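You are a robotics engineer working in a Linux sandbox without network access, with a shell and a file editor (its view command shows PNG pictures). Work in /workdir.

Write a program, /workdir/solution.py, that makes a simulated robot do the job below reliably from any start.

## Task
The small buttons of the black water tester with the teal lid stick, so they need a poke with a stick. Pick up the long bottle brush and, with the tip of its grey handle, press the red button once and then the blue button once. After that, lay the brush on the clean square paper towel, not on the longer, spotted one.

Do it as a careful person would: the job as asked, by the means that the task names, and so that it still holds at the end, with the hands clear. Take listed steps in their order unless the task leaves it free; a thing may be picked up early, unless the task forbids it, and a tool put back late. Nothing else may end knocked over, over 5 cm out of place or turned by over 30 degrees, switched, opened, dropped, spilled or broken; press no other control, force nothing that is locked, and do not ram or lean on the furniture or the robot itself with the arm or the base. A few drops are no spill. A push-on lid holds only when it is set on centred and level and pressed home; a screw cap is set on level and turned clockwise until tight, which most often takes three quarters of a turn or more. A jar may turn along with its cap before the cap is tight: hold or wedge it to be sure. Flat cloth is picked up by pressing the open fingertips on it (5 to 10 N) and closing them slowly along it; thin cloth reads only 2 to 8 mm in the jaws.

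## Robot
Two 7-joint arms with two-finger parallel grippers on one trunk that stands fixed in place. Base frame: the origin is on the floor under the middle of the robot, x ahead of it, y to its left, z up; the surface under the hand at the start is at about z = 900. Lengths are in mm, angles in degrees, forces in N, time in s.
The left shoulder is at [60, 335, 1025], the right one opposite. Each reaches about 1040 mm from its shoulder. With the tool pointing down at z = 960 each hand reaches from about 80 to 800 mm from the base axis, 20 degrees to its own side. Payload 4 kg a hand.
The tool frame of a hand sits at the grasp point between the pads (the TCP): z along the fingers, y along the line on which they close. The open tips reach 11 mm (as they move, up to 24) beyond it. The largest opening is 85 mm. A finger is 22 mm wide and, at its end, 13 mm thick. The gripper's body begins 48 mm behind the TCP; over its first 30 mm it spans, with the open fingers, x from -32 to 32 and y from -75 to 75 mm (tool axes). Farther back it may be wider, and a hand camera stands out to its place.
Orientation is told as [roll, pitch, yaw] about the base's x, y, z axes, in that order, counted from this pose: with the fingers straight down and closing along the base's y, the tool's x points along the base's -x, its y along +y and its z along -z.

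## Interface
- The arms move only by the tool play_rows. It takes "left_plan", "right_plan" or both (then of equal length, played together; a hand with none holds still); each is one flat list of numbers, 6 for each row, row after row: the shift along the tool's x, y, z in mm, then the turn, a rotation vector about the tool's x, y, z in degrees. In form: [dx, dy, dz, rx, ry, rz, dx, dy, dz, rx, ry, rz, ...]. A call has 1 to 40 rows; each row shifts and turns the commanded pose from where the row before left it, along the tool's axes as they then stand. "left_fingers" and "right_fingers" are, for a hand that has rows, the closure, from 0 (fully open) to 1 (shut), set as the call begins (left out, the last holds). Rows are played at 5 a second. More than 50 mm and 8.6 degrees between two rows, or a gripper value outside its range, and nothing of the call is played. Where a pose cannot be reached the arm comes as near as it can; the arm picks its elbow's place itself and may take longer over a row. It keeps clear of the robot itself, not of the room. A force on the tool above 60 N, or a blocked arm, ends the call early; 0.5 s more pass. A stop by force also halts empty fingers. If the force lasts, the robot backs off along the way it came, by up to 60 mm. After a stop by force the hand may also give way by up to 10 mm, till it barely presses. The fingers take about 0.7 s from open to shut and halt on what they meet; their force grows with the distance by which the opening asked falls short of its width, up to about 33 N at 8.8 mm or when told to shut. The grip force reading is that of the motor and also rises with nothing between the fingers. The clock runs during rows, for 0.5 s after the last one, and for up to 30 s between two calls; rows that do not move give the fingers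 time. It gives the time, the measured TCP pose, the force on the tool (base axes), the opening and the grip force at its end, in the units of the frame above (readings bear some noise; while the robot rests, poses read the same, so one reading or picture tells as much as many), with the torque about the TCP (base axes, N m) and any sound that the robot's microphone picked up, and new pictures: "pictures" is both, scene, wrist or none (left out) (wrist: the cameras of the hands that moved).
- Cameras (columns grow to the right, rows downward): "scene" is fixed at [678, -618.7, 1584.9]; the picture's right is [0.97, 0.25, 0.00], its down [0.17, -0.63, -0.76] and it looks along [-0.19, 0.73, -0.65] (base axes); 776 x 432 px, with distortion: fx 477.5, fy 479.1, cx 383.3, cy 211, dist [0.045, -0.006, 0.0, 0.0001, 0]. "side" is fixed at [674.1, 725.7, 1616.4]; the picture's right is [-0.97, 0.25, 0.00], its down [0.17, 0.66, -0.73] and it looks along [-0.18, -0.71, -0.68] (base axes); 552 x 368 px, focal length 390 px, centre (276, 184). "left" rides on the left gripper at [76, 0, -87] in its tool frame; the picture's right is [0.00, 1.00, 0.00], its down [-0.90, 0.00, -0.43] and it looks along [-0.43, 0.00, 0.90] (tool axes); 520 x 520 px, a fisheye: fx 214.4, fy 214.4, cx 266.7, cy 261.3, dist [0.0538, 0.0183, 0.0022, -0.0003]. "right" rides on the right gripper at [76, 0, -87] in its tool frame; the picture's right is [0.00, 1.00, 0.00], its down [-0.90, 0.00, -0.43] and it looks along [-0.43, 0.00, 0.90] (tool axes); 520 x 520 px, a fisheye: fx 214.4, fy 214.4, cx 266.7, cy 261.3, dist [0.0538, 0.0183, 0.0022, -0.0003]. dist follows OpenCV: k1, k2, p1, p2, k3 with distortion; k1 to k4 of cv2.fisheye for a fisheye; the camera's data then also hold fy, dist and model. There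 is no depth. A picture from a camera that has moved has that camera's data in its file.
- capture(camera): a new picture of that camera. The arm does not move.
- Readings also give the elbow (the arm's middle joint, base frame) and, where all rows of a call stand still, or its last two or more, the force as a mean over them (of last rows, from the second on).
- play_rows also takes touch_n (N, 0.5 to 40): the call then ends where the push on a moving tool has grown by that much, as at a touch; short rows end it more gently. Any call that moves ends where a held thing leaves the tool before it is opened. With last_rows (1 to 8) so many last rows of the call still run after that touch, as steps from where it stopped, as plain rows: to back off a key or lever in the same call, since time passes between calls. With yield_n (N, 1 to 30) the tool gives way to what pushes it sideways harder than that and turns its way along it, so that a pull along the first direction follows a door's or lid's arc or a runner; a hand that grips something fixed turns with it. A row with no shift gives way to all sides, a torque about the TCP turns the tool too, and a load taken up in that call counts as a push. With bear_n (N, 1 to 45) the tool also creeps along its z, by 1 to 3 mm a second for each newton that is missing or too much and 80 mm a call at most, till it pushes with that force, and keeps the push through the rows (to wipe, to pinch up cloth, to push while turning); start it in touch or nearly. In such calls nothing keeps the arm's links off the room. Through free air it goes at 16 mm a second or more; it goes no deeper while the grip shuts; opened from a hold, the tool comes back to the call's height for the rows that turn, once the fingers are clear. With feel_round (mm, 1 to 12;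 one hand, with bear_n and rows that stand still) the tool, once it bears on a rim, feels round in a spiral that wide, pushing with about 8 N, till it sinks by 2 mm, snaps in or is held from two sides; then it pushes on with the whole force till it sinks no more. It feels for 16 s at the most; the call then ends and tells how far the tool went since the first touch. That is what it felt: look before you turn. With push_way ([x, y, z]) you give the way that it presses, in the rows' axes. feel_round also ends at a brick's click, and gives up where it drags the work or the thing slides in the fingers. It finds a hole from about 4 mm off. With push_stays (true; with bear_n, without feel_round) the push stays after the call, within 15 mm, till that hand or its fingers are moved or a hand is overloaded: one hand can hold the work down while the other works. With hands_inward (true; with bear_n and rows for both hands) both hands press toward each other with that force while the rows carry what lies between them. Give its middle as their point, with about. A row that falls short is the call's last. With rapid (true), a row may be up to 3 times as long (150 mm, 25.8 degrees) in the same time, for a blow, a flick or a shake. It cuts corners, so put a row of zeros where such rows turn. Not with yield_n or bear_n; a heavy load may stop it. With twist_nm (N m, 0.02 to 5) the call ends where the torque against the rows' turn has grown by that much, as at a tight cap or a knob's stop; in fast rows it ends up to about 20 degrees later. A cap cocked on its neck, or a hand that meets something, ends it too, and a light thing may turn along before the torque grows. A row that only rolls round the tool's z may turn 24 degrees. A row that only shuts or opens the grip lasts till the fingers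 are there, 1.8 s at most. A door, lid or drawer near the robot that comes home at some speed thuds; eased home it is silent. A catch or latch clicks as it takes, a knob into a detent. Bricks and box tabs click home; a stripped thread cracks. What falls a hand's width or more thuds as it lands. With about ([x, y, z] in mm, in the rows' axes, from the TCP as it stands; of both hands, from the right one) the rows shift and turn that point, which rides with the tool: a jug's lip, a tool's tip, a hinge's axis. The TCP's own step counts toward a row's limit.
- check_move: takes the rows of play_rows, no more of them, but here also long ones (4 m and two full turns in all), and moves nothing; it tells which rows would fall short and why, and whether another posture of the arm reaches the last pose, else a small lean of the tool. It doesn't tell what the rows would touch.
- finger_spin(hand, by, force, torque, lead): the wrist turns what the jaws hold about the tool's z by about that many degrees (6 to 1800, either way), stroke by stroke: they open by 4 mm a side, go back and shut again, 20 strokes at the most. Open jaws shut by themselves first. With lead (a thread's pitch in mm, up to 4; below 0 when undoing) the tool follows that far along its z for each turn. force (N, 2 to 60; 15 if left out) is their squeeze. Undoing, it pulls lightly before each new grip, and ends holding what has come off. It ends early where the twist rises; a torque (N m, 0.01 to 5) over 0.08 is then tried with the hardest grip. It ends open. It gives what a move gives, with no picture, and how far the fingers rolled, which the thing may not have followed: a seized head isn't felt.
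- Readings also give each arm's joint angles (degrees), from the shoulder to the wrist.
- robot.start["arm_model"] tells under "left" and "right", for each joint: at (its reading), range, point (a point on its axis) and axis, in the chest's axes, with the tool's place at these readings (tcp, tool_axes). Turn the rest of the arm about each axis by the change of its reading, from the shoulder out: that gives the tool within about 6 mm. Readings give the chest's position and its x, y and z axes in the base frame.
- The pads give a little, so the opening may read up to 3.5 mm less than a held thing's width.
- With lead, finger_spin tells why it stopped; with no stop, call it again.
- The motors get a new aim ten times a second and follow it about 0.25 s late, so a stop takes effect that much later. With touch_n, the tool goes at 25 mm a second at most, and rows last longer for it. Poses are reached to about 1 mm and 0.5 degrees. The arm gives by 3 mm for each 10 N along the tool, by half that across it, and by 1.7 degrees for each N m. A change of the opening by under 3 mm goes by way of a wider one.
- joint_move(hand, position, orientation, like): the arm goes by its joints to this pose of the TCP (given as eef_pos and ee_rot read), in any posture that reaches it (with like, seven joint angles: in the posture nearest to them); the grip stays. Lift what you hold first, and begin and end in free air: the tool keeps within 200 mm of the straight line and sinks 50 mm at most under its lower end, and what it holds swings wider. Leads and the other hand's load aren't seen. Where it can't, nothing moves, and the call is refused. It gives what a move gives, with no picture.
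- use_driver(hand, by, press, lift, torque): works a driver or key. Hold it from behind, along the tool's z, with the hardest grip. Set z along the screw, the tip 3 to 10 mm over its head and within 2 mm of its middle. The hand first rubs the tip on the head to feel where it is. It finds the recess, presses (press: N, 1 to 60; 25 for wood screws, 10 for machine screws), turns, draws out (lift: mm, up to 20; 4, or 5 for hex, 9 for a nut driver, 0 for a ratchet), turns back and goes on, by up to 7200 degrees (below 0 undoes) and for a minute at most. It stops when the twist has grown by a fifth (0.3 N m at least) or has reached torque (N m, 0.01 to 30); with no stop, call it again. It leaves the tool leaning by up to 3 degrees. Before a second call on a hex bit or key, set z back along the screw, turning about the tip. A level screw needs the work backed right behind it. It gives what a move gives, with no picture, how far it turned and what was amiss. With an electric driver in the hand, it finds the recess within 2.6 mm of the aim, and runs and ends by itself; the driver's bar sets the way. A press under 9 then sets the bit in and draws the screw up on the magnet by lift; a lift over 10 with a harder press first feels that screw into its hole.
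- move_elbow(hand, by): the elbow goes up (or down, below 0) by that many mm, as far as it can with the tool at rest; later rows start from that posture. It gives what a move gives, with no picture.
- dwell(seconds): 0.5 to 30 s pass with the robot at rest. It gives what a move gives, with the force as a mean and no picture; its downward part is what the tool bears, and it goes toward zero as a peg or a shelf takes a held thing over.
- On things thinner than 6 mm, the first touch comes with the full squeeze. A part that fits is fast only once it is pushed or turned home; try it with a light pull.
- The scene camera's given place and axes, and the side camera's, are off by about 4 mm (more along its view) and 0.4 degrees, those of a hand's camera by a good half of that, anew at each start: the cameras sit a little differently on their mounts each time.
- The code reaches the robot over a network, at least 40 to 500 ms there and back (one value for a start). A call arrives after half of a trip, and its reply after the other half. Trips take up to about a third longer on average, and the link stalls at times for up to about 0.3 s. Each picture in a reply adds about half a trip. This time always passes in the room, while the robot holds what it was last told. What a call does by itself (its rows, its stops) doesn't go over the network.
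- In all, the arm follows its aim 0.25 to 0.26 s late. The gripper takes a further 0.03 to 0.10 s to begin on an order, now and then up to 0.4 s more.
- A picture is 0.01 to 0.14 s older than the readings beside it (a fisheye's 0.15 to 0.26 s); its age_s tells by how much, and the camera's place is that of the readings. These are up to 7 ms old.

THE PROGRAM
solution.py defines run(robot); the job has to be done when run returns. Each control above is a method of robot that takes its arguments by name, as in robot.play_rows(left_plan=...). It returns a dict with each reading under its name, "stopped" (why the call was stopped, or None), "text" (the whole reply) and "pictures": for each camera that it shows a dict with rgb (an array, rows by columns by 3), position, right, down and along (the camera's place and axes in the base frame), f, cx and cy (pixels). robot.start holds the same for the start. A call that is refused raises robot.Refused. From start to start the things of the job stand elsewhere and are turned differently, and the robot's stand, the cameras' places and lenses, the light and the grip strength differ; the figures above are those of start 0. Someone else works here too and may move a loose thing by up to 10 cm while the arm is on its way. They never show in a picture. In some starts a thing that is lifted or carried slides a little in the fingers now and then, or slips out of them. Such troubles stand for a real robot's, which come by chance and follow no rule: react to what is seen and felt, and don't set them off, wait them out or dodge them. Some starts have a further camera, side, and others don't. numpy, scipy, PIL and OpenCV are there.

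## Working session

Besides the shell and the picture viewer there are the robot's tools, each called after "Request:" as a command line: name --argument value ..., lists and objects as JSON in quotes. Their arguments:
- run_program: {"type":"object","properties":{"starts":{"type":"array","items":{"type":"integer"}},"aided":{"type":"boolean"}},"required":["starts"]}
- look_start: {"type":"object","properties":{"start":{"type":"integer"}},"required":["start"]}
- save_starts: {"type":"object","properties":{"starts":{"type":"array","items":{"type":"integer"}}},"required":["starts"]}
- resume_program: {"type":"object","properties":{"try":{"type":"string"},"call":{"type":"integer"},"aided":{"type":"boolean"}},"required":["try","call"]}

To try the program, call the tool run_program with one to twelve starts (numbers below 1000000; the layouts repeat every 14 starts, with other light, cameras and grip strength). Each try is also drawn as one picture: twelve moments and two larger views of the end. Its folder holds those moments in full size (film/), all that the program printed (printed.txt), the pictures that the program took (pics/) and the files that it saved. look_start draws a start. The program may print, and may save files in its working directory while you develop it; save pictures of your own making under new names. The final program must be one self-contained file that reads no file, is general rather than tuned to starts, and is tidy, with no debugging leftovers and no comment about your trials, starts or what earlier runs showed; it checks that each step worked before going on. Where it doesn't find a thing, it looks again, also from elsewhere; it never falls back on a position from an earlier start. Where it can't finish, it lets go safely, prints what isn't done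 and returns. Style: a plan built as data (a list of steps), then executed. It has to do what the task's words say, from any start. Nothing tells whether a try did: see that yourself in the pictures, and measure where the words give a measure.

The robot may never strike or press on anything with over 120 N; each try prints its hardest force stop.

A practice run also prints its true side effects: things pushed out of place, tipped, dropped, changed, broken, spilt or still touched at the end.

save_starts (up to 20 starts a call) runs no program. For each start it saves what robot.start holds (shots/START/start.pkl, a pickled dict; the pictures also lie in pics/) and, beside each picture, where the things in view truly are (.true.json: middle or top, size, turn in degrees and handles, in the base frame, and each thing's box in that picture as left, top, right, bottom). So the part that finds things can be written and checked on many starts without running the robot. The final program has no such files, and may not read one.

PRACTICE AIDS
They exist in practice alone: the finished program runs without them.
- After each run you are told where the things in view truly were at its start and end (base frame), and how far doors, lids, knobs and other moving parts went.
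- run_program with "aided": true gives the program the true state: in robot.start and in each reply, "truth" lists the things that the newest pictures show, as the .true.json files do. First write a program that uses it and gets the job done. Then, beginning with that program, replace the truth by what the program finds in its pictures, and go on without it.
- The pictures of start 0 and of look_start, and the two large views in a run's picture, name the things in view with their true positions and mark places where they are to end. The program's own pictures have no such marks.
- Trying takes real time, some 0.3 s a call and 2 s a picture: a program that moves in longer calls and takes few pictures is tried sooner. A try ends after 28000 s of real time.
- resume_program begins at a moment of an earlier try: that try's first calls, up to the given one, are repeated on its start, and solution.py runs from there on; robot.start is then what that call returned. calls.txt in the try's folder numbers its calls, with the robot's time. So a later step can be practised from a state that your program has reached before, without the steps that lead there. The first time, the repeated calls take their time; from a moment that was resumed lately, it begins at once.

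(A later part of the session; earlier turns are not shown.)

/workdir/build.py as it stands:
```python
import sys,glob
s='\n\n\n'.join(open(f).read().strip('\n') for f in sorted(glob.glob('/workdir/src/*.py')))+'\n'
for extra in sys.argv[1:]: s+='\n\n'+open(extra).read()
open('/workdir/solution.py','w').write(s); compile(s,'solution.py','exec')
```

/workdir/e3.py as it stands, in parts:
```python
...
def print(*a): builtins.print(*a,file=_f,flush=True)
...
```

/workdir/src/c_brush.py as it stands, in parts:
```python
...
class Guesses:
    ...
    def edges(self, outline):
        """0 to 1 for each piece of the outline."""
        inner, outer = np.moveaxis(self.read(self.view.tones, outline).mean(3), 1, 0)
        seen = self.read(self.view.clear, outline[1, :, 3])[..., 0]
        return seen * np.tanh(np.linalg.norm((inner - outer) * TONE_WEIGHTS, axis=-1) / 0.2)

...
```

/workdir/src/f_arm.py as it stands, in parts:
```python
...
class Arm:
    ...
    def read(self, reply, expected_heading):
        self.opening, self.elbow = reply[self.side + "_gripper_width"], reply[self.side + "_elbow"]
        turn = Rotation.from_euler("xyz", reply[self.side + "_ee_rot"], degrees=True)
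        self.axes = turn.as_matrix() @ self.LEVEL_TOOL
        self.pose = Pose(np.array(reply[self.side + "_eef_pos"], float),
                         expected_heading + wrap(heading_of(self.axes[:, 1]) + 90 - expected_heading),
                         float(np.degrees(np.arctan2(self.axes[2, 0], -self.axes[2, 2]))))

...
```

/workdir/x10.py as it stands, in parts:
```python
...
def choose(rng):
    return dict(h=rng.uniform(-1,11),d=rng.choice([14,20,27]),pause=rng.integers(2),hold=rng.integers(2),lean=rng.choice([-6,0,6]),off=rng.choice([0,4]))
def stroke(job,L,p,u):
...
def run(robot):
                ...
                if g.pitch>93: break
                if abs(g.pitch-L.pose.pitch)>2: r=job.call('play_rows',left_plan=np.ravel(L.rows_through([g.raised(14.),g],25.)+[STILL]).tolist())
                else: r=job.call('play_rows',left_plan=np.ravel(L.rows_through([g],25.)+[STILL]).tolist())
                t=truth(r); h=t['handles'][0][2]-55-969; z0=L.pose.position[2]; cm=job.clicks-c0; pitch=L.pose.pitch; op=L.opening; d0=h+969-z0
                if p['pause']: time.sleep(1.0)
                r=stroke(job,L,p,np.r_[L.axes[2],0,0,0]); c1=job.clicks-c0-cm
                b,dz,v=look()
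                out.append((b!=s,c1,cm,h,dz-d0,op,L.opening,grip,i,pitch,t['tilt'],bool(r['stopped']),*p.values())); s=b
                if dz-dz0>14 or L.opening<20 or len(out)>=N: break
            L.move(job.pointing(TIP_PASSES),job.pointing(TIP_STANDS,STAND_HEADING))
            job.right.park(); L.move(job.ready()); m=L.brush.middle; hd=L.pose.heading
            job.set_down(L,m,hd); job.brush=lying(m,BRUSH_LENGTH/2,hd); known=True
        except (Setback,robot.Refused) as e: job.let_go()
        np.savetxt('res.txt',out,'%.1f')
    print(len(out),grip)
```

Request:
run_program --starts '[305,301,306,310,311,300]' --aided true

```text
start 305: the program ran to its end; ended at 2442 s after 1674 calls; force stops 0; side effects: none; picture: runs/048_start305/film.png
truly, at the start (base frame, mm): bottle brush middle [518.0, -93.0, 932.0], turned -162.0 degrees; power button middle [830.0, 55.0, 966.0], slid to -0.0 (shut 0.0, open 3.0); zero button middle [830.0, 98.0, 966.0], slid to -0.0 (shut 0.0, open 3.0); spare paper towel middle [500.0, 350.0, 900.0]; pool thermometer middle [780.0, -150.0, 907.0], turned -70.0 degrees; tablet tub middle [760.0, -280.0, 930.0], turned -90.0 degrees; read button middle [830.0, 5.0, 966.0], slid to -0.0 (shut 0.0, open 3.0); chlorine tablet middle [760.0, -308.0, 911.0], turned -90.0 degrees; top right test bench drawer middle [701.0, -163.0, 769.0], slid to 0.0 (shut 0.0, open 655.0); chlorine tablet middle [788.0, -280.0, 911.0], turned -90.0 degrees
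truly, at the end (base frame, mm): bottle brush middle [571.0, 75.0, 932.0], turned -56.0 degrees; power button middle [830.0, 55.0, 966.0], slid to -0.0 (shut 0.0, open 3.0); zero button middle [830.0, 98.0, 966.0], slid to -0.0 (shut 0.0, open 3.0); spare paper towel middle [500.0, 350.0, 900.0]; chlorine comparator middle [678.0, 454.0, 947.0], turned -96.0 degrees; yellow dropper cap middle [790.0, 340.0, 971.0], turned -85.0 degrees; dpd dye dropper middle [790.0, 340.0, 940.0], turned -85.0 degrees; yellow dropper cap middle [790.0, 410.0, 971.0], turned -82.0 degrees
truly, parts that move: power button slides from 0 (shut) to 3 (open) mm: -0 at the start, -0 to 1 on the way, -0 at the end; zero button slides from 0 (shut) to 3 (open) mm: -0 at the start, -0 to -0 on the way, -0 at the end; read button slides from 0 (shut) to 3 (open) mm: -0 at the start, -0 to -0 on the way, -0 at the end; top right test bench drawer slides from 0 (shut) to 655 (open) mm: 0 at the start, 0 to 0 on the way, 0 at the end; photometer lid turns from 0 (shut) to 88 (open) degrees: -0 at the start, -0 to -0 on the way, -0 at the end
420 15

start 301: the program ran to its end; ended at 4061 s after 2386 calls; force stops 0; side effects: none; picture: runs/048_start301/film.png
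truly, at the start (base frame, mm): bottle brush middle [543.0, 133.0, 932.0], turned 173.0 degrees; power button middle [830.0, 55.0, 966.0], slid to -0.0 (shut 0.0, open 3.0); zero button middle [830.0, 98.0, 966.0], slid to -0.0 (shut 0.0, open 3.0); spare paper towel middle [500.0, 350.0, 900.0]; pool thermometer middle [730.0, -178.0, 907.0], turned -70.0 degrees; chlorine comparator middle [678.0, 454.0, 947.0], turned -96.0 degrees; chlorine tablet middle [710.0, -280.0, 911.0], turned -90.0 degrees; read button middle [830.0, 5.0, 966.0], slid to -0.0 (shut 0.0, open 3.0); chlorine tablet middle [682.0, -308.0, 911.0], turned -90.0 degrees; tablet tub middle [710.0, -308.0, 930.0], turned -90.0 degrees
truly, at the end (base frame, mm): bottle brush middle [559.0, 63.0, 925.0], turned -49.0 degrees; power button middle [830.0, 55.0, 966.0], slid to -0.0 (shut 0.0, open 3.0); zero button middle [830.0, 98.0, 966.0], slid to -0.0 (shut 0.0, open 3.0); spare paper towel middle [500.0, 350.0, 900.0]; chlorine comparator middle [678.0, 454.0, 947.0], turned -96.0 degrees; yellow dropper cap middle [790.0, 340.0, 971.0], turned -85.0 degrees; dpd dye dropper middle [790.0, 340.0, 940.0], turned -85.0 degrees
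truly, parts that move: power button slides from 0 (shut) to 3 (open) mm: -0 at the start, -0 to 0.7 on the way, -0 at the end; zero button slides from 0 (shut) to 3 (open) mm: -0 at the start, -0 to -0 on the way, -0 at the end; read button slides from 0 (shut) to 3 (open) mm: -0 at the start, -0 to -0 on the way, -0 at the end; photometer lid turns from 0 (shut) to 88 (open) degrees: -0 at the start, -0 to -0 on the way, -0 at the end
268 60

start 306: the program ran to its end; ended at 2439 s after 1686 calls; force stops 0; side effects: none; picture: runs/048_start306/film.png
truly, at the start (base frame, mm): bottle brush middle [652.0, 56.0, 932.0], turned -7.0 degrees; power button middle [880.0, 55.0, 966.0], slid to -0.0 (shut 0.0, open 3.0); zero button middle [880.0, 98.0, 966.0], slid to -0.0 (shut 0.0, open 3.0); spare paper towel middle [550.0, 350.0, 900.0]
truly, at the end (base frame, mm): bottle brush middle [615.0, 69.0, 932.0], turned -55.0 degrees; power button middle [880.0, 55.0, 966.0], slid to -0.0 (shut 0.0, open 3.0); zero button middle [880.0, 98.0, 966.0], slid to -0.0 (shut 0.0, open 3.0); spare paper towel middle [550.0, 350.0, 900.0]; chlorine comparator middle [728.0, 454.0, 947.0], turned -96.0 degrees; yellow dropper cap middle [840.0, 340.0, 971.0], turned -85.0 degrees; dpd dye dropper middle [840.0, 340.0, 940.0], turned -85.0 degrees
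truly, parts that move: power button slides from 0 (shut) to 3 (open) mm: -0 at the start, -0 to 1.9 on the way, -0 at the end; zero button slides from 0 (shut) to 3 (open) mm: -0 at the start, -0 to -0 on the way, -0 at the end; read button slides from 0 (shut) to 3 (open) mm: -0 at the start, -0 to -0 on the way, -0 at the end; photometer lid turns from 0 (shut) to 88 (open) degrees: -0 at the start, -0 to -0 on the way, -0 at the end; top right test bench drawer slides from 0 (shut) to 655 (open) mm: 0 at the start, 0 to 0 on the way, 0 at the end
420 15

start 310: the program ran to its end; ended at 3625 s after 1949 calls; force stops 0; side effects: none; picture: runs/048_start310/film.png
truly, at the start (base frame, mm): bottle brush middle [568.0, -117.0, 932.0], turned 83.0 degrees; power button middle [880.0, 55.0, 966.0], slid to -0.0 (shut 0.0, open 3.0); zero button middle [880.0, 98.0, 966.0], slid to -0.0 (shut 0.0, open 3.0); spare paper towel middle [550.0, 350.0, 900.0]; pool thermometer middle [780.0, -203.0, 907.0], turned -70.0 degrees; tablet tub middle [760.0, -333.0, 930.0], turned -90.0 degrees
truly, at the end (base frame, mm): bottle brush middle [609.0, 70.0, 925.0], turned -51.0 degrees; power button middle [880.0, 55.0, 966.0], slid to -0.0 (shut 0.0, open 3.0); zero button middle [880.0, 98.0, 966.0], slid to -0.0 (shut 0.0, open 3.0); spare paper towel middle [550.0, 350.0, 900.0]; chlorine comparator middle [728.0, 454.0, 947.0], turned -96.0 degrees; yellow dropper cap middle [840.0, 340.0, 971.0], turned -85.0 degrees; dpd dye dropper middle [840.0, 340.0, 940.0], turned -85.0 degrees; yellow dropper cap middle [840.0, 410.0, 971.0], turned -82.0 degrees
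truly, parts that move: power button slides from 0 (shut) to 3 (open) mm: -0 at the start, -0 to -0 on the way, -0 at the end; zero button slides from 0 (shut) to 3 (open) mm: -0 at the start, -0 to -0 on the way, -0 at the end; top right test bench drawer slides from 0 (shut) to 655 (open) mm: 0 at the start, 0 to 0 on the way, 0 at the end; read button slides from 0 (shut) to 3 (open) mm: -0 at the start, -0 to -0 on the way, -0 at the end; second right test bench drawer slides from 0 (shut) to 655 (open) mm: 0 at the start, 0 to 0 on the way, 0 at the end; photometer lid turns from 0 (shut) to 88 (open) degrees: -0 at the start, -0 to -0 on the way, -0 at the end
99 60

start 311: the program ran to its end; ended at 3591 s after 2106 calls; force stops 0; side effects: none; picture: runs/048_start311/film.png
truly, at the start (base frame, mm): bottle brush middle [589.0, 140.0, 932.0], turned -159.0 degrees; power button middle [830.0, 55.0, 966.0], slid to -0.0 (shut 0.0, open 3.0); zero button middle [830.0, 98.0, 966.0], slid to -0.0 (shut 0.0, open 3.0); spare paper towel middle [500.0, 350.0, 900.0]
truly, at the end (base frame, mm): bottle brush middle [557.0, 68.0, 925.0], turned -49.0 degrees; power button middle [830.0, 55.0, 966.0], slid to -0.0 (shut 0.0, open 3.0); zero button middle [830.0, 98.0, 966.0], slid to -0.0 (shut 0.0, open 3.0); spare paper towel middle [500.0, 350.0, 900.0]; chlorine comparator middle [678.0, 454.0, 947.0], turned -96.0 degrees; yellow dropper cap middle [790.0, 340.0, 971.0], turned -85.0 degrees; dpd dye dropper middle [790.0, 340.0, 940.0], turned -85.0 degrees; yellow dropper cap middle [790.0, 410.0, 971.0], turned -82.0 degrees
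truly, parts that move: power button slides from 0 (shut) to 3 (open) mm: -0 at the start, -0 to 0.8 on the way, -0 at the end; zero button slides from 0 (shut) to 3 (open) mm: -0 at the start, -0 to -0 on the way, -0 at the end; read button slides from 0 (shut) to 3 (open) mm: -0 at the start, -0 to -0 on the way, -0 at the end; photometer lid turns from 0 (shut) to 88 (open) degrees: -0 at the start, -0 to -0 on the way, -0 at the end
176 60

start 300: the program ran to its end; ended at 3534 s after 2079 calls; force stops 0; side effects: none; picture: runs/048_start300/film.png
truly, at the start (base frame, mm): bottle brush middle [519.0, 183.0, 932.0], turned -21.0 degrees; power button middle [830.0, 105.0, 966.0], slid to -0.0 (shut 0.0, open 3.0); zero button middle [830.0, 148.0, 966.0], slid to -0.0 (shut 0.0, open 3.0); spare paper towel middle [500.0, 400.0, 900.0]; pool thermometer middle [704.0, -100.0, 907.0], turned -70.0 degrees; chlorine comparator middle [678.0, 504.0, 947.0], turned -96.0 degrees; tablet tub middle [684.0, -230.0, 930.0], turned -90.0 degrees; read button middle [830.0, 55.0, 966.0], slid to -0.0 (shut 0.0, open 3.0); chlorine tablet middle [712.0, -230.0, 911.0], turned -90.0 degrees; chlorine tablet middle [684.0, -258.0, 911.0], turned -90.0 degrees; spare sample bottle cap middle [824.0, -220.0, 1023.0], turned -84.0 degrees; yellow dropper cap middle [790.0, 460.0, 971.0], turned -82.0 degrees; yellow dropper cap middle [790.0, 390.0, 971.0], turned -85.0 degrees; red dropper cap middle [790.0, 530.0, 971.0], turned -79.0 degrees; spare sample bottle middle [824.0, -220.0, 964.0], turned -84.0 degrees; dpd buffer dropper middle [790.0, 460.0, 940.0], turned -82.0 degrees
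truly, at the end (base frame, mm): bottle brush middle [560.0, 116.0, 925.0], turned -50.0 degrees; power button middle [830.0, 105.0, 966.0], slid to -0.0 (shut 0.0, open 3.0); zero button middle [830.0, 148.0, 966.0], slid to -0.0 (shut 0.0, open 3.0); spare paper towel middle [500.0, 400.0, 900.0]; chlorine comparator middle [678.0, 504.0, 947.0], turned -96.0 degrees; yellow dropper cap middle [790.0, 390.0, 971.0], turned -85.0 degrees; dpd dye dropper middle [790.0, 390.0, 940.0], turned -85.0 degrees
truly, parts that move: power button slides from 0 (shut) to 3 (open) mm: -0 at the start, -0 to 0.2 on the way, -0 at the end; zero button slides from 0 (shut) to 3 (open) mm: -0 at the start, -0 to -0 on the way, -0 at the end; read button slides from 0 (shut) to 3 (open) mm: -0 at the start, -0 to -0 on the way, -0 at the end; photometer lid turns from 0 (shut) to 88 (open) degrees: -0 at the start, -0 to -0 on the way, -0 at the end; top right test bench drawer slides from 0 (shut) to 655 (open) mm: 0 at the start, 0 to 0 on the way, 0 at the end; right test bench cupboard door turns from 0 (shut) to 94 (open) degrees: 0 at the start, 0 to 0 on the way, 0 at the end
144 60
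```

```bash
cd /workdir && python build.py && rm -rf runs/048_*/pics && cat > r8.py <<'E'
import numpy as np,glob,sys
np.set_printoptions(linewidth=200,suppress=True)
names='tog c1 cm h slide op0 op1 grip i pitch tilt stop'.split()+sys.argv[2].split(',')
A=[]
for r in sys.argv[1].split(','):
  for f in sorted(glob.glob(f'runs/{r}_*/res.txt')):
    a=np.loadtxt(f,ndmin=2); A.append(np.c_[a,np.full(len(a),int(f.split('start')[1][:-8]))])
a=np.vstack(A); D=dict(zip(names+['start'],a.T))
miss=(D['tog']==0)&(D['c1']==0); one=(D['tog']==0)&(D['c1']==1); two=(D['c1']+D['cm']>1); soft=(D['tog']==1)&(D['c1']==0)
print(len(a),'miss',miss.sum(),'one',one.sum(),'two',two.sum(),'soft',soft.sum(),'stop',D['stop'].sum())
def tab(name,edges=None,m=None):
    m=~miss if m is None else m&~miss
    v=D[name]
    ks=[(lo,(v>=lo)&(v<hi)) for lo,hi in zip(edges,edges[1:])] if edges else [(x,v==x) for x in np.unique(v)]
    print(' ',name,'  '.join(f'{lo:g}:{one[k&m].sum()}+{two[k&m].sum()}/{(k&m).sum()}' for lo,k in ks))
E
cat > /tmp/a.py <<'E'
exec(open('r8.py').read())
tab('h',[-9,0,1,2,3,4,6,8,10,20]); tab('d'); tab('pause'); tab('hold'); tab('lean'); tab('off'); tab('start'); tab('op0',[0,20,22,23.5,24.1,30]); tab('i',[0,1,2,4,8,16,40]); tab('slide',[-9,-.5,.5,1.5,2.5,99]); tab('pitch',[0,66,70,74,78,82,86,100]);tab('tilt')
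for d in (14,20,27):
  for hold in (0,1):
    m=(D['d']==d)&(D['hold']==hold); print(d,hold,'miss',miss[m].sum(),'slide',D['slide'][m].mean().round(2),end=''); tab('h',[-9,0,2,4,6,8,20],m)
E
python /tmp/a.py 048 hh,d,pause,hold,lean,off
```

```text
1527 miss 3 one 22 two 20 soft 1 stop 1.0
  h -9:3+0/117  0:0+1/73  1:1+1/100  2:0+0/115  3:1+1/136  4:7+4/264  6:2+2/249  8:3+5/221  10:5+5/249
  d 14:12+9/511  20:7+7/510  27:3+3/503
  pause 0:10+8/745  1:12+11/779
  hold 0:13+12/770  1:9+7/754
  lean -6:3+1/514  0:9+14/522  6:10+4/488
  off 0:8+11/752  4:14+8/772
  start 300:3+4/144  301:1+3/268  305:7+2/420  306:6+4/417  310:1+2/99  311:4+4/176
  op0 0:3+9/219  20:2+0/58  22:0+0/5  23.5:0+0/40  24.1:17+10/1202
  i 0:3+10/268  1:1+0/49  2:0+0/97  4:5+1/188  8:4+2/354  16:9+6/568
  slide -9:2+1/175  -0.5:5+3/739  0.5:11+8/524  1.5:2+5/71  2.5:2+2/15
  pitch 0:0+0/120  66:0+4/130  70:2+2/231  74:7+4/342  78:6+5/272  82:4+3/237  86:3+1/192
  tilt 75:0+0/4  76:0+0/10  77:0+0/41  78:1+1/173  79:2+0/200  80:0+0/11  82:0+0/35  83:1+0/95  84:3+6/242  85:5+8/225  86:2+2/42  87:1+1/25  88:0+0/14  89:1+0/43  90:2+0/203  91:4+1/161
14 0 miss 2 slide 0.33  h -9:0+0/23  0:1+0/25  2:0+1/44  4:4+2/51  6:0+0/41  8:2+3/83
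14 1 miss 0 slide 0.39  h -9:0+0/15  0:0+0/37  2:0+0/35  4:1+1/39  6:1+0/41  8:3+2/77
20 0 miss 1 slide 0.26  h -9:2+0/20  0:0+1/24  2:0+0/46  4:2+0/52  6:0+1/40  8:1+3/75
20 1 miss 0 slide 0.31  h -9:1+0/20  0:0+0/36  2:1+0/39  4:0+0/32  6:0+0/45  8:0+2/81
27 0 miss 0 slide 0.2  h -9:0+0/14  0:0+0/28  2:0+0/49  4:0+0/43  6:0+1/36  8:1+0/76
27 1 miss 0 slide 0.17  h -9:0+0/25  0:0+1/23  2:0+0/38  4:0+1/47  6:1+0/46  8:1+0/78
```

```bash
cd /workdir && cat > /tmp/a.py <<'E'
exec(open('r8.py').read())
for lean in (-6,0,6):
  m=D['lean']==lean; print(lean,'slide',D['slide'][m&(D['d']==27)].mean().round(2)); tab('d',None,m); tab('h',[-9,0,2,4,6,8,20],m); tab('op0',[0,20,30],m); tab('off',None,m)
E
python /tmp/a.py 048 hh,d,pause,hold,lean,off
python - <<'E'
s=open('/workdir/x10.py').read()
s=s.replace("h=rng.uniform(-1,11),d=rng.choice([14,20,27]),pause=rng.integers(2),hold=rng.integers(2),lean=rng.choice([-6,0,6]),off=rng.choice([0,4])","h=rng.uniform(0,5),d=rng.choice([23,28]),pause=1,hold=1,lean=rng.choice([-4,-7,-10,-14]),off=0")
s=s.replace("L.opening<20 or","L.opening<15.5 or").replace("N=420","N=400").replace("grip<60","grip<30")
open('/workdir/x11.py','w').write(s)
E
python build.py x11.py
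```

```text
1527 miss 3 one 22 two 20 soft 1 stop 1.0
-6 slide 0.1
  d 14:1+0/164  20:2+1/179  27:0+0/171
  h -9:2+0/84  0:0+0/80  2:0+0/86  4:1+0/71  6:0+0/85  8:0+1/108
  op0 0:0+0/78  20:3+1/436
  off 0:1+1/247  4:2+0/267
0 slide 0.22
  d 14:6+6/183  20:3+6/179  27:0+2/160
  h -9:1+0/28  0:1+2/62  2:0+1/94  4:4+2/101  6:1+2/86  8:2+7/151
  op0 0:0+6/77  20:9+8/445
  off 0:2+8/258  4:7+6/264
6 slide 0.23
  d 14:5+3/164  20:2+0/152  27:3+1/172
  h -9:0+0/5  0:0+0/31  2:1+0/71  4:2+2/92  6:1+0/78  8:6+2/211
  op0 0:3+3/64  20:7+1/424
  off 0:5+2/247  4:5+2/241
```

Request:
run_program --starts '[305,301,306,310,311,302]' --aided true

```text
start 305: the program ran to its end; ended at 1434 s after 801 calls; force stops 0; side effects: bottle brush was dropped, not set down; pressed on bench with the arm or base; picture: runs/049_start305/film.png
truly, at the start (base frame, mm): bottle brush middle [518.0, -93.0, 932.0], turned -162.0 degrees; power button middle [830.0, 55.0, 966.0], slid to -0.0 (shut 0.0, open 3.0); zero button middle [830.0, 98.0, 966.0], slid to -0.0 (shut 0.0, open 3.0); spare paper towel middle [500.0, 350.0, 900.0]; pool thermometer middle [780.0, -150.0, 907.0], turned -70.0 degrees; tablet tub middle [760.0, -280.0, 930.0], turned -90.0 degrees; read button middle [830.0, 5.0, 966.0], slid to -0.0 (shut 0.0, open 3.0); chlorine tablet middle [760.0, -308.0, 911.0], turned -90.0 degrees; top right test bench drawer middle [701.0, -163.0, 769.0], slid to 0.0 (shut 0.0, open 655.0); chlorine tablet middle [788.0, -280.0, 911.0], turned -90.0 degrees
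truly, at the end (base frame, mm): bottle brush middle [803.0, -82.0, 917.0], turned 145.0 degrees; power button middle [830.0, 55.0, 966.0], slid to -0.0 (shut 0.0, open 3.0); zero button middle [830.0, 98.0, 966.0], slid to -0.0 (shut 0.0, open 3.0); spare paper towel middle [501.0, 348.0, 900.0]
truly, parts that move: power button slides from 0 (shut) to 3 (open) mm: -0 at the start, -0 to -0 on the way, -0 at the end; zero button slides from 0 (shut) to 3 (open) mm: -0 at the start, -0 to -0 on the way, -0 at the end; read button slides from 0 (shut) to 3 (open) mm: -0 at the start, -0 to -0 on the way, -0 at the end; top right test bench drawer slides from 0 (shut) to 655 (open) mm: 0 at the start, 0 to 0 on the way, 0 at the end; photometer lid turns from 0 (shut) to 88 (open) degrees: -0 at the start, -0 to -0 on the way, -0 at the end
72 30

start 301: the program ran to its end; ended at 1714 s after 933 calls; force stops 0; side effects: bottle brush on the floor; pressed on bench with the arm or base; picture: runs/049_start301/film.png
truly, at the start (base frame, mm): bottle brush middle [543.0, 133.0, 932.0], turned 173.0 degrees; power button middle [830.0, 55.0, 966.0], slid to -0.0 (shut 0.0, open 3.0); zero button middle [830.0, 98.0, 966.0], slid to -0.0 (shut 0.0, open 3.0); spare paper towel middle [500.0, 350.0, 900.0]; pool thermometer middle [730.0, -178.0, 907.0], turned -70.0 degrees; chlorine comparator middle [678.0, 454.0, 947.0], turned -96.0 degrees; chlorine tablet middle [710.0, -280.0, 911.0], turned -90.0 degrees; read button middle [830.0, 5.0, 966.0], slid to -0.0 (shut 0.0, open 3.0); chlorine tablet middle [682.0, -308.0, 911.0], turned -90.0 degrees; tablet tub middle [710.0, -308.0, 930.0], turned -90.0 degrees
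truly, at the end (base frame, mm): bottle brush middle [241.0, 101.0, 37.0], turned 85.0 degrees; power button middle [830.0, 55.0, 966.0], slid to -0.0 (shut 0.0, open 3.0); zero button middle [830.0, 98.0, 966.0], slid to -0.0 (shut 0.0, open 3.0); spare paper towel middle [500.0, 350.0, 900.0]; chlorine tablet middle [682.0, -308.0, 911.0], turned -90.0 degrees; tablet tub middle [710.0, -308.0, 930.0], turned -90.0 degrees; chlorine tablet middle [710.0, -336.0, 911.0], turned -90.0 degrees; chlorine tablet middle [710.0, -280.0, 911.0], turned -90.0 degrees; read button middle [830.0, 5.0, 966.0], slid to -0.0 (shut 0.0, open 3.0); chlorine tablet middle [738.0, -308.0, 911.0], turned -90.0 degrees
truly, parts that move: power button slides from 0 (shut) to 3 (open) mm: -0 at the start, -0 to -0 on the way, -0 at the end; zero button slides from 0 (shut) to 3 (open) mm: -0 at the start, -0 to -0 on the way, -0 at the end; read button slides from 0 (shut) to 3 (open) mm: -0 at the start, -0 to -0 on the way, -0 at the end; photometer lid turns from 0 (shut) to 88 (open) degrees: -0 at the start, -0 to -0 on the way, -0 at the end
51 30

start 306: the program ran to its end; ended at 2746 s after 1751 calls; force stops 0; side effects: pressed on bench with the arm or base; picture: runs/049_start306/film.png
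truly, at the start (base frame, mm): bottle brush middle [652.0, 56.0, 932.0], turned -7.0 degrees; power button middle [880.0, 55.0, 966.0], slid to -0.0 (shut 0.0, open 3.0); zero button middle [880.0, 98.0, 966.0], slid to -0.0 (shut 0.0, open 3.0); spare paper towel middle [550.0, 350.0, 900.0]
truly, at the end (base frame, mm): bottle brush middle [626.0, 65.0, 917.0], turned -60.0 degrees; power button middle [880.0, 55.0, 966.0], slid to -0.0 (shut 0.0, open 3.0); zero button middle [880.0, 98.0, 966.0], slid to -0.0 (shut 0.0, open 3.0); spare paper towel middle [582.0, 297.0, 900.0]; chlorine comparator middle [728.0, 454.0, 947.0], turned -96.0 degrees; yellow dropper cap middle [840.0, 340.0, 971.0], turned -85.0 degrees; dpd dye dropper middle [840.0, 340.0, 940.0], turned -85.0 degrees; yellow dropper cap middle [840.0, 410.0, 971.0], turned -82.0 degrees
truly, parts that move: power button slides from 0 (shut) to 3 (open) mm: -0 at the start, -0 to -0 on the way, -0 at the end; zero button slides from 0 (shut) to 3 (open) mm: -0 at the start, -0 to -0 on the way, -0 at the end; read button slides from 0 (shut) to 3 (open) mm: -0 at the start, -0 to -0 on the way, -0 at the end; photometer lid turns from 0 (shut) to 88 (open) degrees: -0 at the start, -0 to -0 on the way, -0 at the end; top right test bench drawer slides from 0 (shut) to 655 (open) mm: 0 at the start, 0 to 0 on the way, 0 at the end; right test bench cupboard door turns from 0 (shut) to 94 (open) degrees: 0 at the start, 0 to 0 on the way, 0 at the end
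400 18

start 310: the program ran to its end; ended at 1598 s after 830 calls; force stops 0; side effects: none; picture: runs/049_start310/film.png
truly, at the start (base frame, mm): bottle brush middle [568.0, -117.0, 932.0], turned 83.0 degrees; power button middle [880.0, 55.0, 966.0], slid to -0.0 (shut 0.0, open 3.0); zero button middle [880.0, 98.0, 966.0], slid to -0.0 (shut 0.0, open 3.0); spare paper towel middle [550.0, 350.0, 900.0]; pool thermometer middle [780.0, -203.0, 907.0], turned -70.0 degrees; tablet tub middle [760.0, -333.0, 930.0], turned -90.0 degrees
truly, at the end (base frame, mm): bottle brush middle [973.0, -115.0, 922.0], turned -35.0 degrees; power button middle [880.0, 55.0, 966.0], slid to -0.0 (shut 0.0, open 3.0); zero button middle [880.0, 98.0, 966.0], slid to -0.0 (shut 0.0, open 3.0); spare paper towel middle [550.0, 350.0, 900.0]
truly, parts that move: power button slides from 0 (shut) to 3 (open) mm: -0 at the start, -0 to -0 on the way, -0 at the end; zero button slides from 0 (shut) to 3 (open) mm: -0 at the start, -0 to -0 on the way, -0 at the end; top right test bench drawer slides from 0 (shut) to 655 (open) mm: 0 at the start, 0 to 0 on the way, 0 at the end; read button slides from 0 (shut) to 3 (open) mm: -0 at the start, -0 to -0 on the way, -0 at the end; second right test bench drawer slides from 0 (shut) to 655 (open) mm: 0 at the start, 0 to 0 on the way, 0 at the end; photometer lid turns from 0 (shut) to 88 (open) degrees: -0 at the start, -0 to -0 on the way, -0 at the end
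14 30

start 311: the program ran to its end; ended at 2769 s after 1665 calls; force stops 0; side effects: bottle brush was dropped, not set down; pressed on bench with the arm or base; picture: runs/049_start311/film.png
truly, at the start (base frame, mm): bottle brush middle [589.0, 140.0, 932.0], turned -159.0 degrees; power button middle [830.0, 55.0, 966.0], slid to -0.0 (shut 0.0, open 3.0); zero button middle [830.0, 98.0, 966.0], slid to -0.0 (shut 0.0, open 3.0); spare paper towel middle [500.0, 350.0, 900.0]
truly, at the end (base frame, mm): bottle brush middle [883.0, -178.0, 938.0], turned -73.0 degrees; power button middle [830.0, 55.0, 966.0], slid to -0.0 (shut 0.0, open 3.0); zero button middle [830.0, 98.0, 966.0], slid to -0.0 (shut 0.0, open 3.0); spare paper towel middle [510.0, 313.0, 900.0]
truly, parts that move: power button slides from 0 (shut) to 3 (open) mm: -0 at the start, -0 to 1.4 on the way, -0 at the end; zero button slides from 0 (shut) to 3 (open) mm: -0 at the start, -0 to -0 on the way, -0 at the end; read button slides from 0 (shut) to 3 (open) mm: -0 at the start, -0 to -0 on the way, -0 at the end; photometer lid turns from 0 (shut) to 88 (open) degrees: -0 at the start, -0 to -0 on the way, -0 at the end
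321 30

start 302: the program ran to its end; ended at 3769 s after 2061 calls; force stops 0; side effects: none; picture: runs/049_start302/film.png
truly, at the start (base frame, mm): bottle brush middle [570.0, 185.0, 932.0], turned 11.0 degrees; power button middle [880.0, 105.0, 966.0], slid to -0.0 (shut 0.0, open 3.0); zero button middle [880.0, 148.0, 966.0], slid to -0.0 (shut 0.0, open 3.0); spare paper towel middle [550.0, 400.0, 900.0]; chlorine tablet middle [732.0, -188.0, 911.0], turned -90.0 degrees
truly, at the end (base frame, mm): bottle brush middle [599.0, 125.0, 925.0], turned -51.0 degrees; power button middle [880.0, 105.0, 966.0], slid to -0.0 (shut 0.0, open 3.0); zero button middle [880.0, 148.0, 966.0], slid to -0.0 (shut 0.0, open 3.0); spare paper towel middle [535.0, 433.0, 900.0]; chlorine comparator middle [728.0, 504.0, 947.0], turned -96.0 degrees; yellow dropper cap middle [840.0, 390.0, 971.0], turned -85.0 degrees; dpd dye dropper middle [840.0, 390.0, 940.0], turned -85.0 degrees
truly, parts that move: power button slides from 0 (shut) to 3 (open) mm: -0 at the start, -0 to 0.6 on the way, -0 at the end; zero button slides from 0 (shut) to 3 (open) mm: -0 at the start, -0 to -0 on the way, -0 at the end; read button slides from 0 (shut) to 3 (open) mm: -0 at the start, -0 to -0 on the way, -0 at the end; photometer lid turns from 0 (shut) to 88 (open) degrees: -0 at the start, -0 to -0 on the way, -0 at the end; top right test bench drawer slides from 0 (shut) to 655 (open) mm: 0 at the start, 0 to 0 on the way, 0 at the end; right test bench cupboard door turns from 0 (shut) to 94 (open) degrees: 0 at the start, 0 to 0 on the way, 0 at the end; second right test bench drawer slides from 0 (shut) to 655 (open) mm: 0 at the start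, 0 to 0 on the way, 0 at the end
400 24
```

```bash
cd /workdir && python build.py && cat > /tmp/a.py <<'E'
exec(open('r8.py').read())
tab('lean');tab('d');tab('h',[-9,0,1,2,3,4,20]);tab('op0',[0,20,23.5,30]);tab('start')
for lean in np.unique(D['lean']):
  m=D['lean']==lean; print(lean,'miss',miss[m].sum(),'slide',np.percentile(D['slide'][m],[1,50,95,99,100]),'dop',np.percentile((D['op1']-D['op0'])[m],[0,1,5,50]),'pitch',np.percentile(D['pitch'][m],[0,10,50,90]),'tilt',np.percentile(D['tilt'][m],[0,10,50,90]))
print(names); print(a[miss|one|two|(abs(D['slide'])>2.5)])
for s in np.unique(D['start']):
  m=D['start']==s; print(s,[(int(g),int((m&(D['grip']==g)).sum())) for g in np.unique(D['grip'][m])])
E
python /tmp/a.py 049 hh,d,pause,hold,lean,off
```

```text
1258 miss 18 one 11 two 16 soft 5 stop 9.0
  lean -14:0+3/343  -10:4+2/292  -7:4+6/345  -4:3+5/260
  d 23:8+4/643  28:3+12/597
  h -9:3+0/91  0:0+0/105  1:0+1/176  2:1+4/193  3:1+1/226  4:6+10/448
  op0 0:7+12/865  20:1+2/81  23.5:3+2/294
  start 301:0+1/51  302:2+2/400  305:1+2/72  306:5+6/399  310:0+0/14  311:3+5/304
-14.0 miss 4 slide [-2.362  0.4    1.87   2.754  3.4  ] dop [-3.5   -1.754 -0.27   0.   ] pitch [51.2  57.48 73.8  83.24] tilt [64. 70. 79. 90.]
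-10.0 miss 2 slide [-1.807  0.5    1.7    2.9    3.4  ] dop [-4.4   -2.507  0.     0.   ] pitch [58.1  60.62 76.3  87.01] tilt [65. 74. 81. 89.]
-7.0 miss 6 slide [ -3.55   0.4    1.8    6.3  170.  ] dop [-0.6  -0.45  0.    0.  ] pitch [53.5 63.4 79.3 89.1] tilt [66. 77. 82. 88.]
-4.0 miss 6 slide [-2.44   0.3    1.675  3.935 88.5  ] dop [-3.3   -1.05  -0.075  0.   ] pitch [56.2  65.7  79.75 90.6 ] tilt [66. 80. 83. 87.]
['tog', 'c1', 'cm', 'h', 'slide', 'op0', 'op1', 'grip', 'i', 'pitch', 'tilt', 'stop', 'hh', 'd', 'pause', 'hold', 'lean', 'off']
[[  1.   1.   0. ... -10.   0. 301.]
 [  0.   2.   0. ...  -7.   0. 301.]
 [  1.   1.   0. ...  -4.   0. 302.]
 ...
 [  1.   1.   0. ...  -7.   0. 311.]
 [  0.   1.   0. ...  -7.   0. 311.]
 [  0.   0.   0. ...  -7.   0. 311.]]
301.0 [(2, 13), (3, 16), (4, 11), (5, 11)]
302.0 [(1, 13), (2, 14), (3, 29), (4, 24), (5, 15), (6, 30), (7, 25), (8, 21), (9, 15), (10, 17), (11, 15), (12, 16), (13, 21), (14, 14), (17, 16), (18, 13), (20, 15), (21, 26), (22, 21), (23, 30), (24, 10)]
305.0 [(1, 14), (5, 24), (6, 16), (9, 18)]
306.0 [(1, 15), (2, 24), (3, 27), (4, 30), (5, 30), (6, 30), (7, 24), (8, 30), (9, 30), (10, 30), (11, 30), (12, 15), (13, 16), (14, 30), (15, 11), (18, 28)]
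310.0 [(1, 14)]
311.0 [(1, 15), (2, 20), (3, 30), (4, 18), (7, 18), (9, 20), (10, 27), (11, 19), (12, 21), (13, 28), (14, 21), (15, 19), (18, 19), (19, 19), (20, 19), (26, 8)]
```

View /workdir/runs/049_start306/film.png

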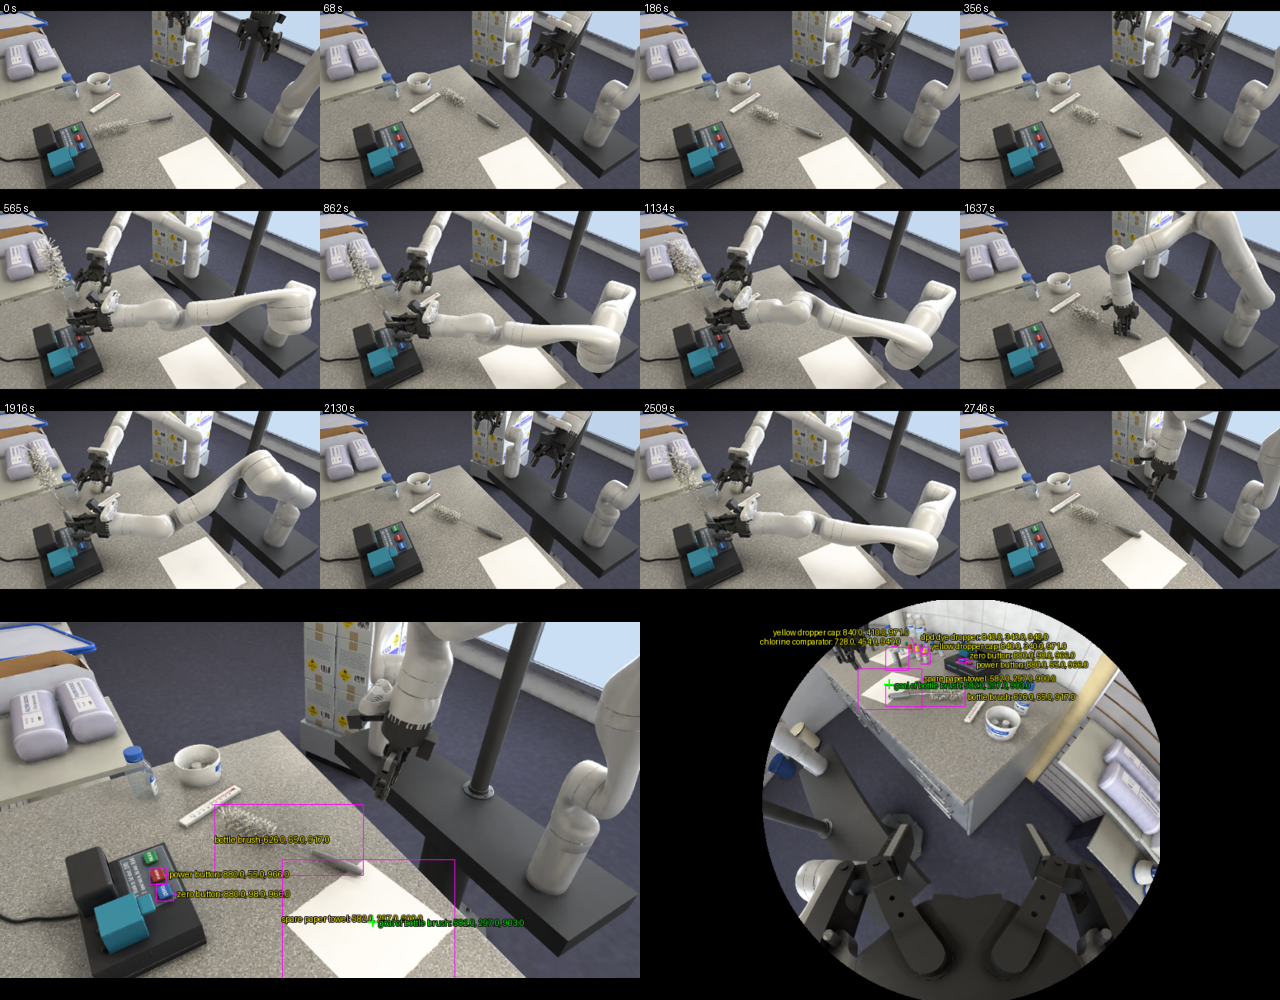

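```bash
cd /workdir && cat > /tmp/a.py <<'E'
exec(open('r8.py').read())
import sys
np.set_printoptions(threshold=sys.maxsize)
print(names); print(a[miss|one|two|(abs(D['slide'])>5)][:,[0,1,2,3,4,5,6,7,8,9,10,11,12,13,16,18]])
print('h-hh',np.percentile(D['h']-D['hh'],[0,1,5,25,50,75,95,99,100]))
for s,g in((305,1),(310,1),(301,5)):
  m=(D['start']==s)&(D['grip']==g); print(a[m][:,[0,1,2,3,4,5,6,7,8,9,10,11,12,13,16,18]])
E
python /tmp/a.py 049 hh,d,pause,hold,lean,off
```

```text
1258 miss 18 one 11 two 16 soft 5 stop 9.0
['tog', 'c1', 'cm', 'h', 'slide', 'op0', 'op1', 'grip', 'i', 'pitch', 'tilt', 'stop', 'hh', 'd', 'pause', 'hold', 'lean', 'off']
[[  0.    2.    0.    2.    7.7  21.3  21.3   5.   10.   91.   81.    1.    1.2  23.   -7.  301. ]
 [  1.    1.    0.    4.   -7.7  17.2  17.2   3.   24.   88.3  82.    0.    3.1  23.   -7.  302. ]
 [  1.    1.    0.   -1.   -5.7  17.5  17.5   8.   19.   84.4  79.    0.    0.3  28.  -14.  302. ]
 [  1.    1.    0.    4.   -7.2  17.6  17.3   9.    7.   79.1  82.    0.    3.8  23.   -7.  302. ]
 [  1.    1.    0.    6.   -5.4  17.5  17.4  10.   12.   90.5  83.    0.    3.6  23.   -4.  302. ]
 [  0.    2.    0.    6.    5.3  17.5  17.5  13.    9.   83.2  84.    0.    3.4  28.   -4.  302. ]
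 [  0.    1.    0.   -5.    0.8  17.5  17.5  13.   12.   75.4  78.    0.    0.5  23.  -10.  302. ]
 [  1.    2.    0.    4.    4.9  16.7  16.5  17.    7.   79.3  82.    0.    2.9  23.   -7.  302. ]
 [  1.    1.    0.    4.   -5.6  17.4  17.2  20.   11.   82.4  81.    0.    4.9  23.  -10.  302. ]
 [  0.    1.    0.    5.    1.3  17.8  17.8  23.   12.   84.4  84.    0.    3.9  23.   -4.  302. ]
 [  0.    3.    0.    7.   54.6  23.9  23.7   1.   13.   89.1  76.    1.    4.9  28.   -7.  305. ]
 [  1.    3.    0.    2.  -40.2  17.7  17.7   6.   15.   92.3  86.    1.    0.1  28.   -7.  305. ]
 [  0.    1.    0.    9.    0.7  23.3  23.3   9.   13.   81.6  77.    0.    4.6  28.   -7.  305. ]
 [  0.    1.    0.    5.    1.2  24.   24.3   2.    8.   85.5  78.    0.    0.6  23.   -4.  306. ]
 [  0.    2.    0.    7.    3.4  22.9  21.5   5.   27.   86.3  75.    0.    4.6  23.  -10.  306. ]
 [  0.    1.    0.    8.    1.5  17.2  17.2   6.    9.   81.   83.    0.    5.   23.   -4.  306. ]
 [  0.    0.    0.   30.   -0.4  17.7  17.7   7.    1.   70.2  82.    0.    3.6  23.  -14.  306. ]
 [  0.    2.    0.   19.    0.4  17.5  17.5   9.    5.   71.2  83.    0.    3.3  23.  -10.  306. ]
 [  0.    2.    0.    1.    0.8  17.5  17.5   9.   29.   78.6  80.    0.    1.8  28.  -14.  306. ]
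 [  0.    2.    0.    4.    2.7  17.5  17.5  13.   12.   76.8  81.    0.    2.4  28.  -14.  306. ]
 [  0.    1.    0.    4.    1.8  17.5  17.5  13.   14.   83.8  81.    0.    3.2  28.   -7.  306. ]
 [  0.    2.    0.    3.    1.2  17.4  17.4  14.   15.   80.8  83.    0.    0.7  28.   -7.  306. ]
 [  0.    1.    0.   -3.   -1.3  17.4  17.4  14.   17.   77.6  82.    0.    0.9  23.  -10.  306. ]
 [  0.    4.    0.    2.   88.5  17.5  17.5  15.   10.   90.7  84.    1.    3.4  28.   -4.  306. ]
 [  0.    1.    0.   -3.    0.8  24.3  24.3  18.    0.   58.1  95.    0.    1.1  23.  -10.  306. ]
 [  0.    2.    0.    7.    1.2  24.2  24.2   1.    6.   79.2  81.    0.    4.4  28.   -4.  311. ]
 [  0.    1.    0.    3.   -1.   17.1  17.1   3.    3.   59.6  68.    0.    3.7  23.  -10.  311. ]
 [  0.    0.    0.    6.    1.7  17.1  17.1   3.    4.   65.7  69.    0.    2.9  28.   -4.  311. ]
 [  0.    0.    0.    4.    0.1  17.1  17.1   3.    8.   55.7  65.    0.    4.   23.  -14.  311. ]
 [  0.    0.    0.    4.    0.4  17.1  17.1   3.    9.   62.3  67.    0.    3.8  23.   -7.  311. ]
 [  0.    0.    0.    2.    2.   17.1  17.1   3.   10.   62.7  67.    0.    2.8  23.   -7.  311. ]
 [  0.    0.    0.    5.    1.1  17.1  17.1   3.   12.   65.9  67.    0.    4.6  23.   -4.  311. ]
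 [  0.    2.    0.    2.   -0.1  17.1  17.1   3.   13.   62.9  67.    0.    2.3  28.   -7.  311. ]
 [  0.    0.    0.    1.   -0.5  17.1  17.1   3.   14.   62.8  66.    0.    1.3  23.   -7.  311. ]
 [  0.    2.    0.    4.    1.6  17.1  17.1   3.   16.   55.7  65.    0.    4.7  28.  -14.  311. ]
 [  0.    0.    0.    4.    0.   17.1  17.1   3.   17.   60.3  66.    0.    3.7  23.  -10.  311. ]
 [  0.    0.    0.    5.    0.8  17.1  17.1   3.   18.   65.5  67.    0.    3.   23.   -4.  311. ]
 [  0.    0.    0.    1.    0.   17.1  17.1   3.   19.   55.6  65.    0.    1.6  23.  -14.  311. ]
 [  0.    0.    0.    5.    0.1  17.1  17.1   3.   20.   63.   66.    0.    2.3  23.   -7.  311. ]
 [  0.    0.    0.    1.    1.3  17.1  17.1   3.   21.   65.6  67.    0.    0.9  23.   -4.  311. ]
 [  0.    1.    0.    4.   -0.9  17.1  17.1   3.   22.   62.9  66.    0.    5.   28.   -7.  311. ]
 [  0.    0.    0.    1.   -0.1  17.1  17.1   3.   23.   62.3  66.    0.    1.7  23.   -7.  311. ]
 [  0.    0.    0.    4.    2.6  17.1  17.1   3.   24.   55.9  64.    0.    2.1  28.  -14.  311. ]
 [  0.    0.    0.    3.    1.3  17.1  17.1   3.   26.   65.7  66.    0.    2.5  23.   -4.  311. ]
 [  0.    0.    0.    4.    3.2  17.1  17.1   3.   27.   60.1  65.    0.    4.1  23.  -10.  311. ]
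 [  0.    0.    0.   13.   20.9  17.9  17.9   4.   17.   92.9  86.    1.    2.2  28.   -4.  311. ]
 [  1.    3.    0.    5.  -26.6  17.4  17.4   7.   17.   92.6  87.    1.    4.2  28.   -4.  311. ]
 [  1.    4.    0.    5.    3.1  17.4  17.4  10.   26.   90.5  86.    1.    3.7  28.   -4.  311. ]
 [  1.    1.    0.    6.   51.2  17.4  17.4  15.   18.   92.5  87.    1.    2.9  28.   -7.  311. ]
 [  0.    1.    0.    2.    0.3  24.2  24.2  20.    6.   74.5  91.    0.    0.9  23.   -7.  311. ]
 [  0.    0.    0.   87.  170.   21.7  21.2  20.   18.   99.5  73.    1.    1.3  28.   -7.  311. ]]
h-hh [-7.9   -3.8   -2.6   -0.9    0.2    1.3    3.315  6.272 85.7  ]
[[  1.    1.    0.   -1.   -0.3  24.2  24.2   1.    0.   64.6  80.    0.    1.3  23.   -4.  305. ]
 [  1.    1.    0.    1.    0.2  24.2  24.2   1.    1.   61.9  78.    0.    2.3  28.   -7.  305. ]
 [  1.    1.    0.   -1.   -0.2  24.2  24.2   1.    2.   54.8  70.    0.    1.9  23.  -14.  305. ]
 [  1.    1.    0.    6.    1.9  24.2  24.2   1.    3.   67.   78.    0.    4.9  23.   -7.  305. ]
 [  1.    1.    0.    0.   -1.6  24.2  24.2   1.    4.   70.1  79.    0.    1.5  28.   -4.  305. ]
 [  1.    1.    0.    3.    1.3  24.2  24.2   1.    5.   63.8  73.    0.    2.3  23.  -10.  305. ]
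 [  1.    1.    0.    3.   -0.1  24.2  24.2   1.    6.   71.4  77.    0.    0.7  23.   -7.  305. ]
 [  1.    1.    0.    0.    0.4  24.2  24.2   1.    7.   64.9  71.    0.    1.5  23.  -14.  305. ]
 [  1.    1.    0.    2.    2.5  24.2  24.2   1.    8.   71.6  73.    0.    1.3  28.   -7.  305. ]
 [  1.    1.    0.    4.    1.   24.2  24.2   1.    9.   72.   71.    0.    4.7  28.  -14.  305. ]
 [  1.    1.    0.    1.    0.   24.2  24.2   1.   10.   72.1  66.    0.    2.1  23.  -14.  305. ]
 [  1.    1.    0.    3.   -0.4  24.2  23.9   1.   11.   75.6  67.    0.    2.1  23.  -10.  305. ]
 [  1.    1.    0.    3.    0.1  23.9  23.9   1.   12.   81.9  71.    0.    2.2  23.  -14.  305. ]
 [  0.    3.    0.    7.   54.6  23.9  23.7   1.   13.   89.1  76.    1.    4.9  28.   -7.  305. ]]
[[  1.    1.    0.    3.    1.1  24.5  24.5   1.    0.   56.2  80.    0.    4.   28.   -4.  310. ]
 [  1.    1.    0.    3.    1.3  24.5  24.5   1.    1.   53.5  77.    0.    4.6  28.   -7.  310. ]
 [  1.    1.    0.    3.    0.8  24.5  24.5   1.    2.   56.4  77.    0.    1.8  28.   -4.  310. ]
 [  1.    1.    0.    6.   -1.5  24.5  24.5   1.    3.   61.3  81.    0.    4.8  28.   -4.  310. ]
 [  1.    1.    0.    6.    0.3  24.5  24.5   1.    4.   58.5  77.    0.    4.8  23.   -7.  310. ]
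 [  1.    1.    0.    3.   -0.3  24.5  22.8   1.    5.   51.2  68.    0.    3.9  23.  -14.  310. ]
 [  1.    1.    0.    1.   -1.1  22.8  22.5   1.    6.   58.5  70.    0.    0.3  23.  -14.  310. ]
 [  1.    1.    0.    3.    2.1  22.5  22.5   1.    7.   65.6  75.    0.    0.1  23.   -7.  310. ]
 [  1.    1.    0.    1.   -0.2  22.5  22.5   1.    8.   58.7  67.    0.    4.1  23.  -14.  310. ]
 [  1.    1.    0.    3.    1.5  22.5  21.9   1.    9.   63.7  70.    0.    3.2  28.  -14.  310. ]
 [  1.    1.    0.    5.    0.5  21.9  21.9   1.   10.   71.   73.    0.    3.6  23.   -7.  310. ]
 [  1.    1.    0.    1.   -1.3  21.9  17.5   1.   11.   68.2  69.    0.    1.9  23.  -10.  310. ]
 [  1.    1.    0.    5.    0.5  17.5  16.9   1.   12.   79.3  79.    0.    0.4  28.   -7.  310. ]
 [  1.    1.    0.    3.    0.5  16.9  16.9   1.   13.   79.5  79.    0.    1.8  28.   -7.  310. ]]
[[  1.    1.    0.   -1.    1.4  24.4  24.4   5.    0.   61.8  79.    0.    1.1  23.   -7.  301. ]
 [  1.    1.    0.    3.    0.7  24.4  24.4   5.    1.   59.1  76.    0.    4.1  28.  -10.  301. ]
 [  1.    1.    0.    2.   -0.3  24.4  24.4   5.    2.   64.8  78.    0.    2.4  23.   -4.  301. ]
 [  1.    1.    0.    3.    0.4  24.4  24.4   5.    3.   62.   73.    0.    3.   23.  -14.  301. ]
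 [  1.    1.    0.    1.    0.5  24.4  24.4   5.    4.   62.   71.    0.    0.5  23.  -14.  301. ]
 [  1.    1.    0.    4.    0.5  24.4  24.4   5.    5.   62.   69.    0.    3.3  23.  -14.  301. ]
 [  1.    1.    0.    6.    0.8  24.4  24.    5.    6.   71.9  74.    0.    3.6  28.  -14.  301. ]
 [  1.    1.    0.    5.    0.8  24.   24.    5.    7.   75.8  73.    0.    4.6  28.  -10.  301. ]
 [  1.    1.    0.    3.    1.   24.   23.3   5.    8.   76.2  72.    0.    2.3  23.  -10.  301. ]
 [  1.    1.    0.    7.    1.6  23.3  21.3   5.    9.   84.2  75.    0.    4.6  23.  -14.  301. ]
 [  0.    2.    0.    2.    7.7  21.3  21.3   5.   10.   91.   81.    1.    1.2  23.   -7.  301. ]]
```

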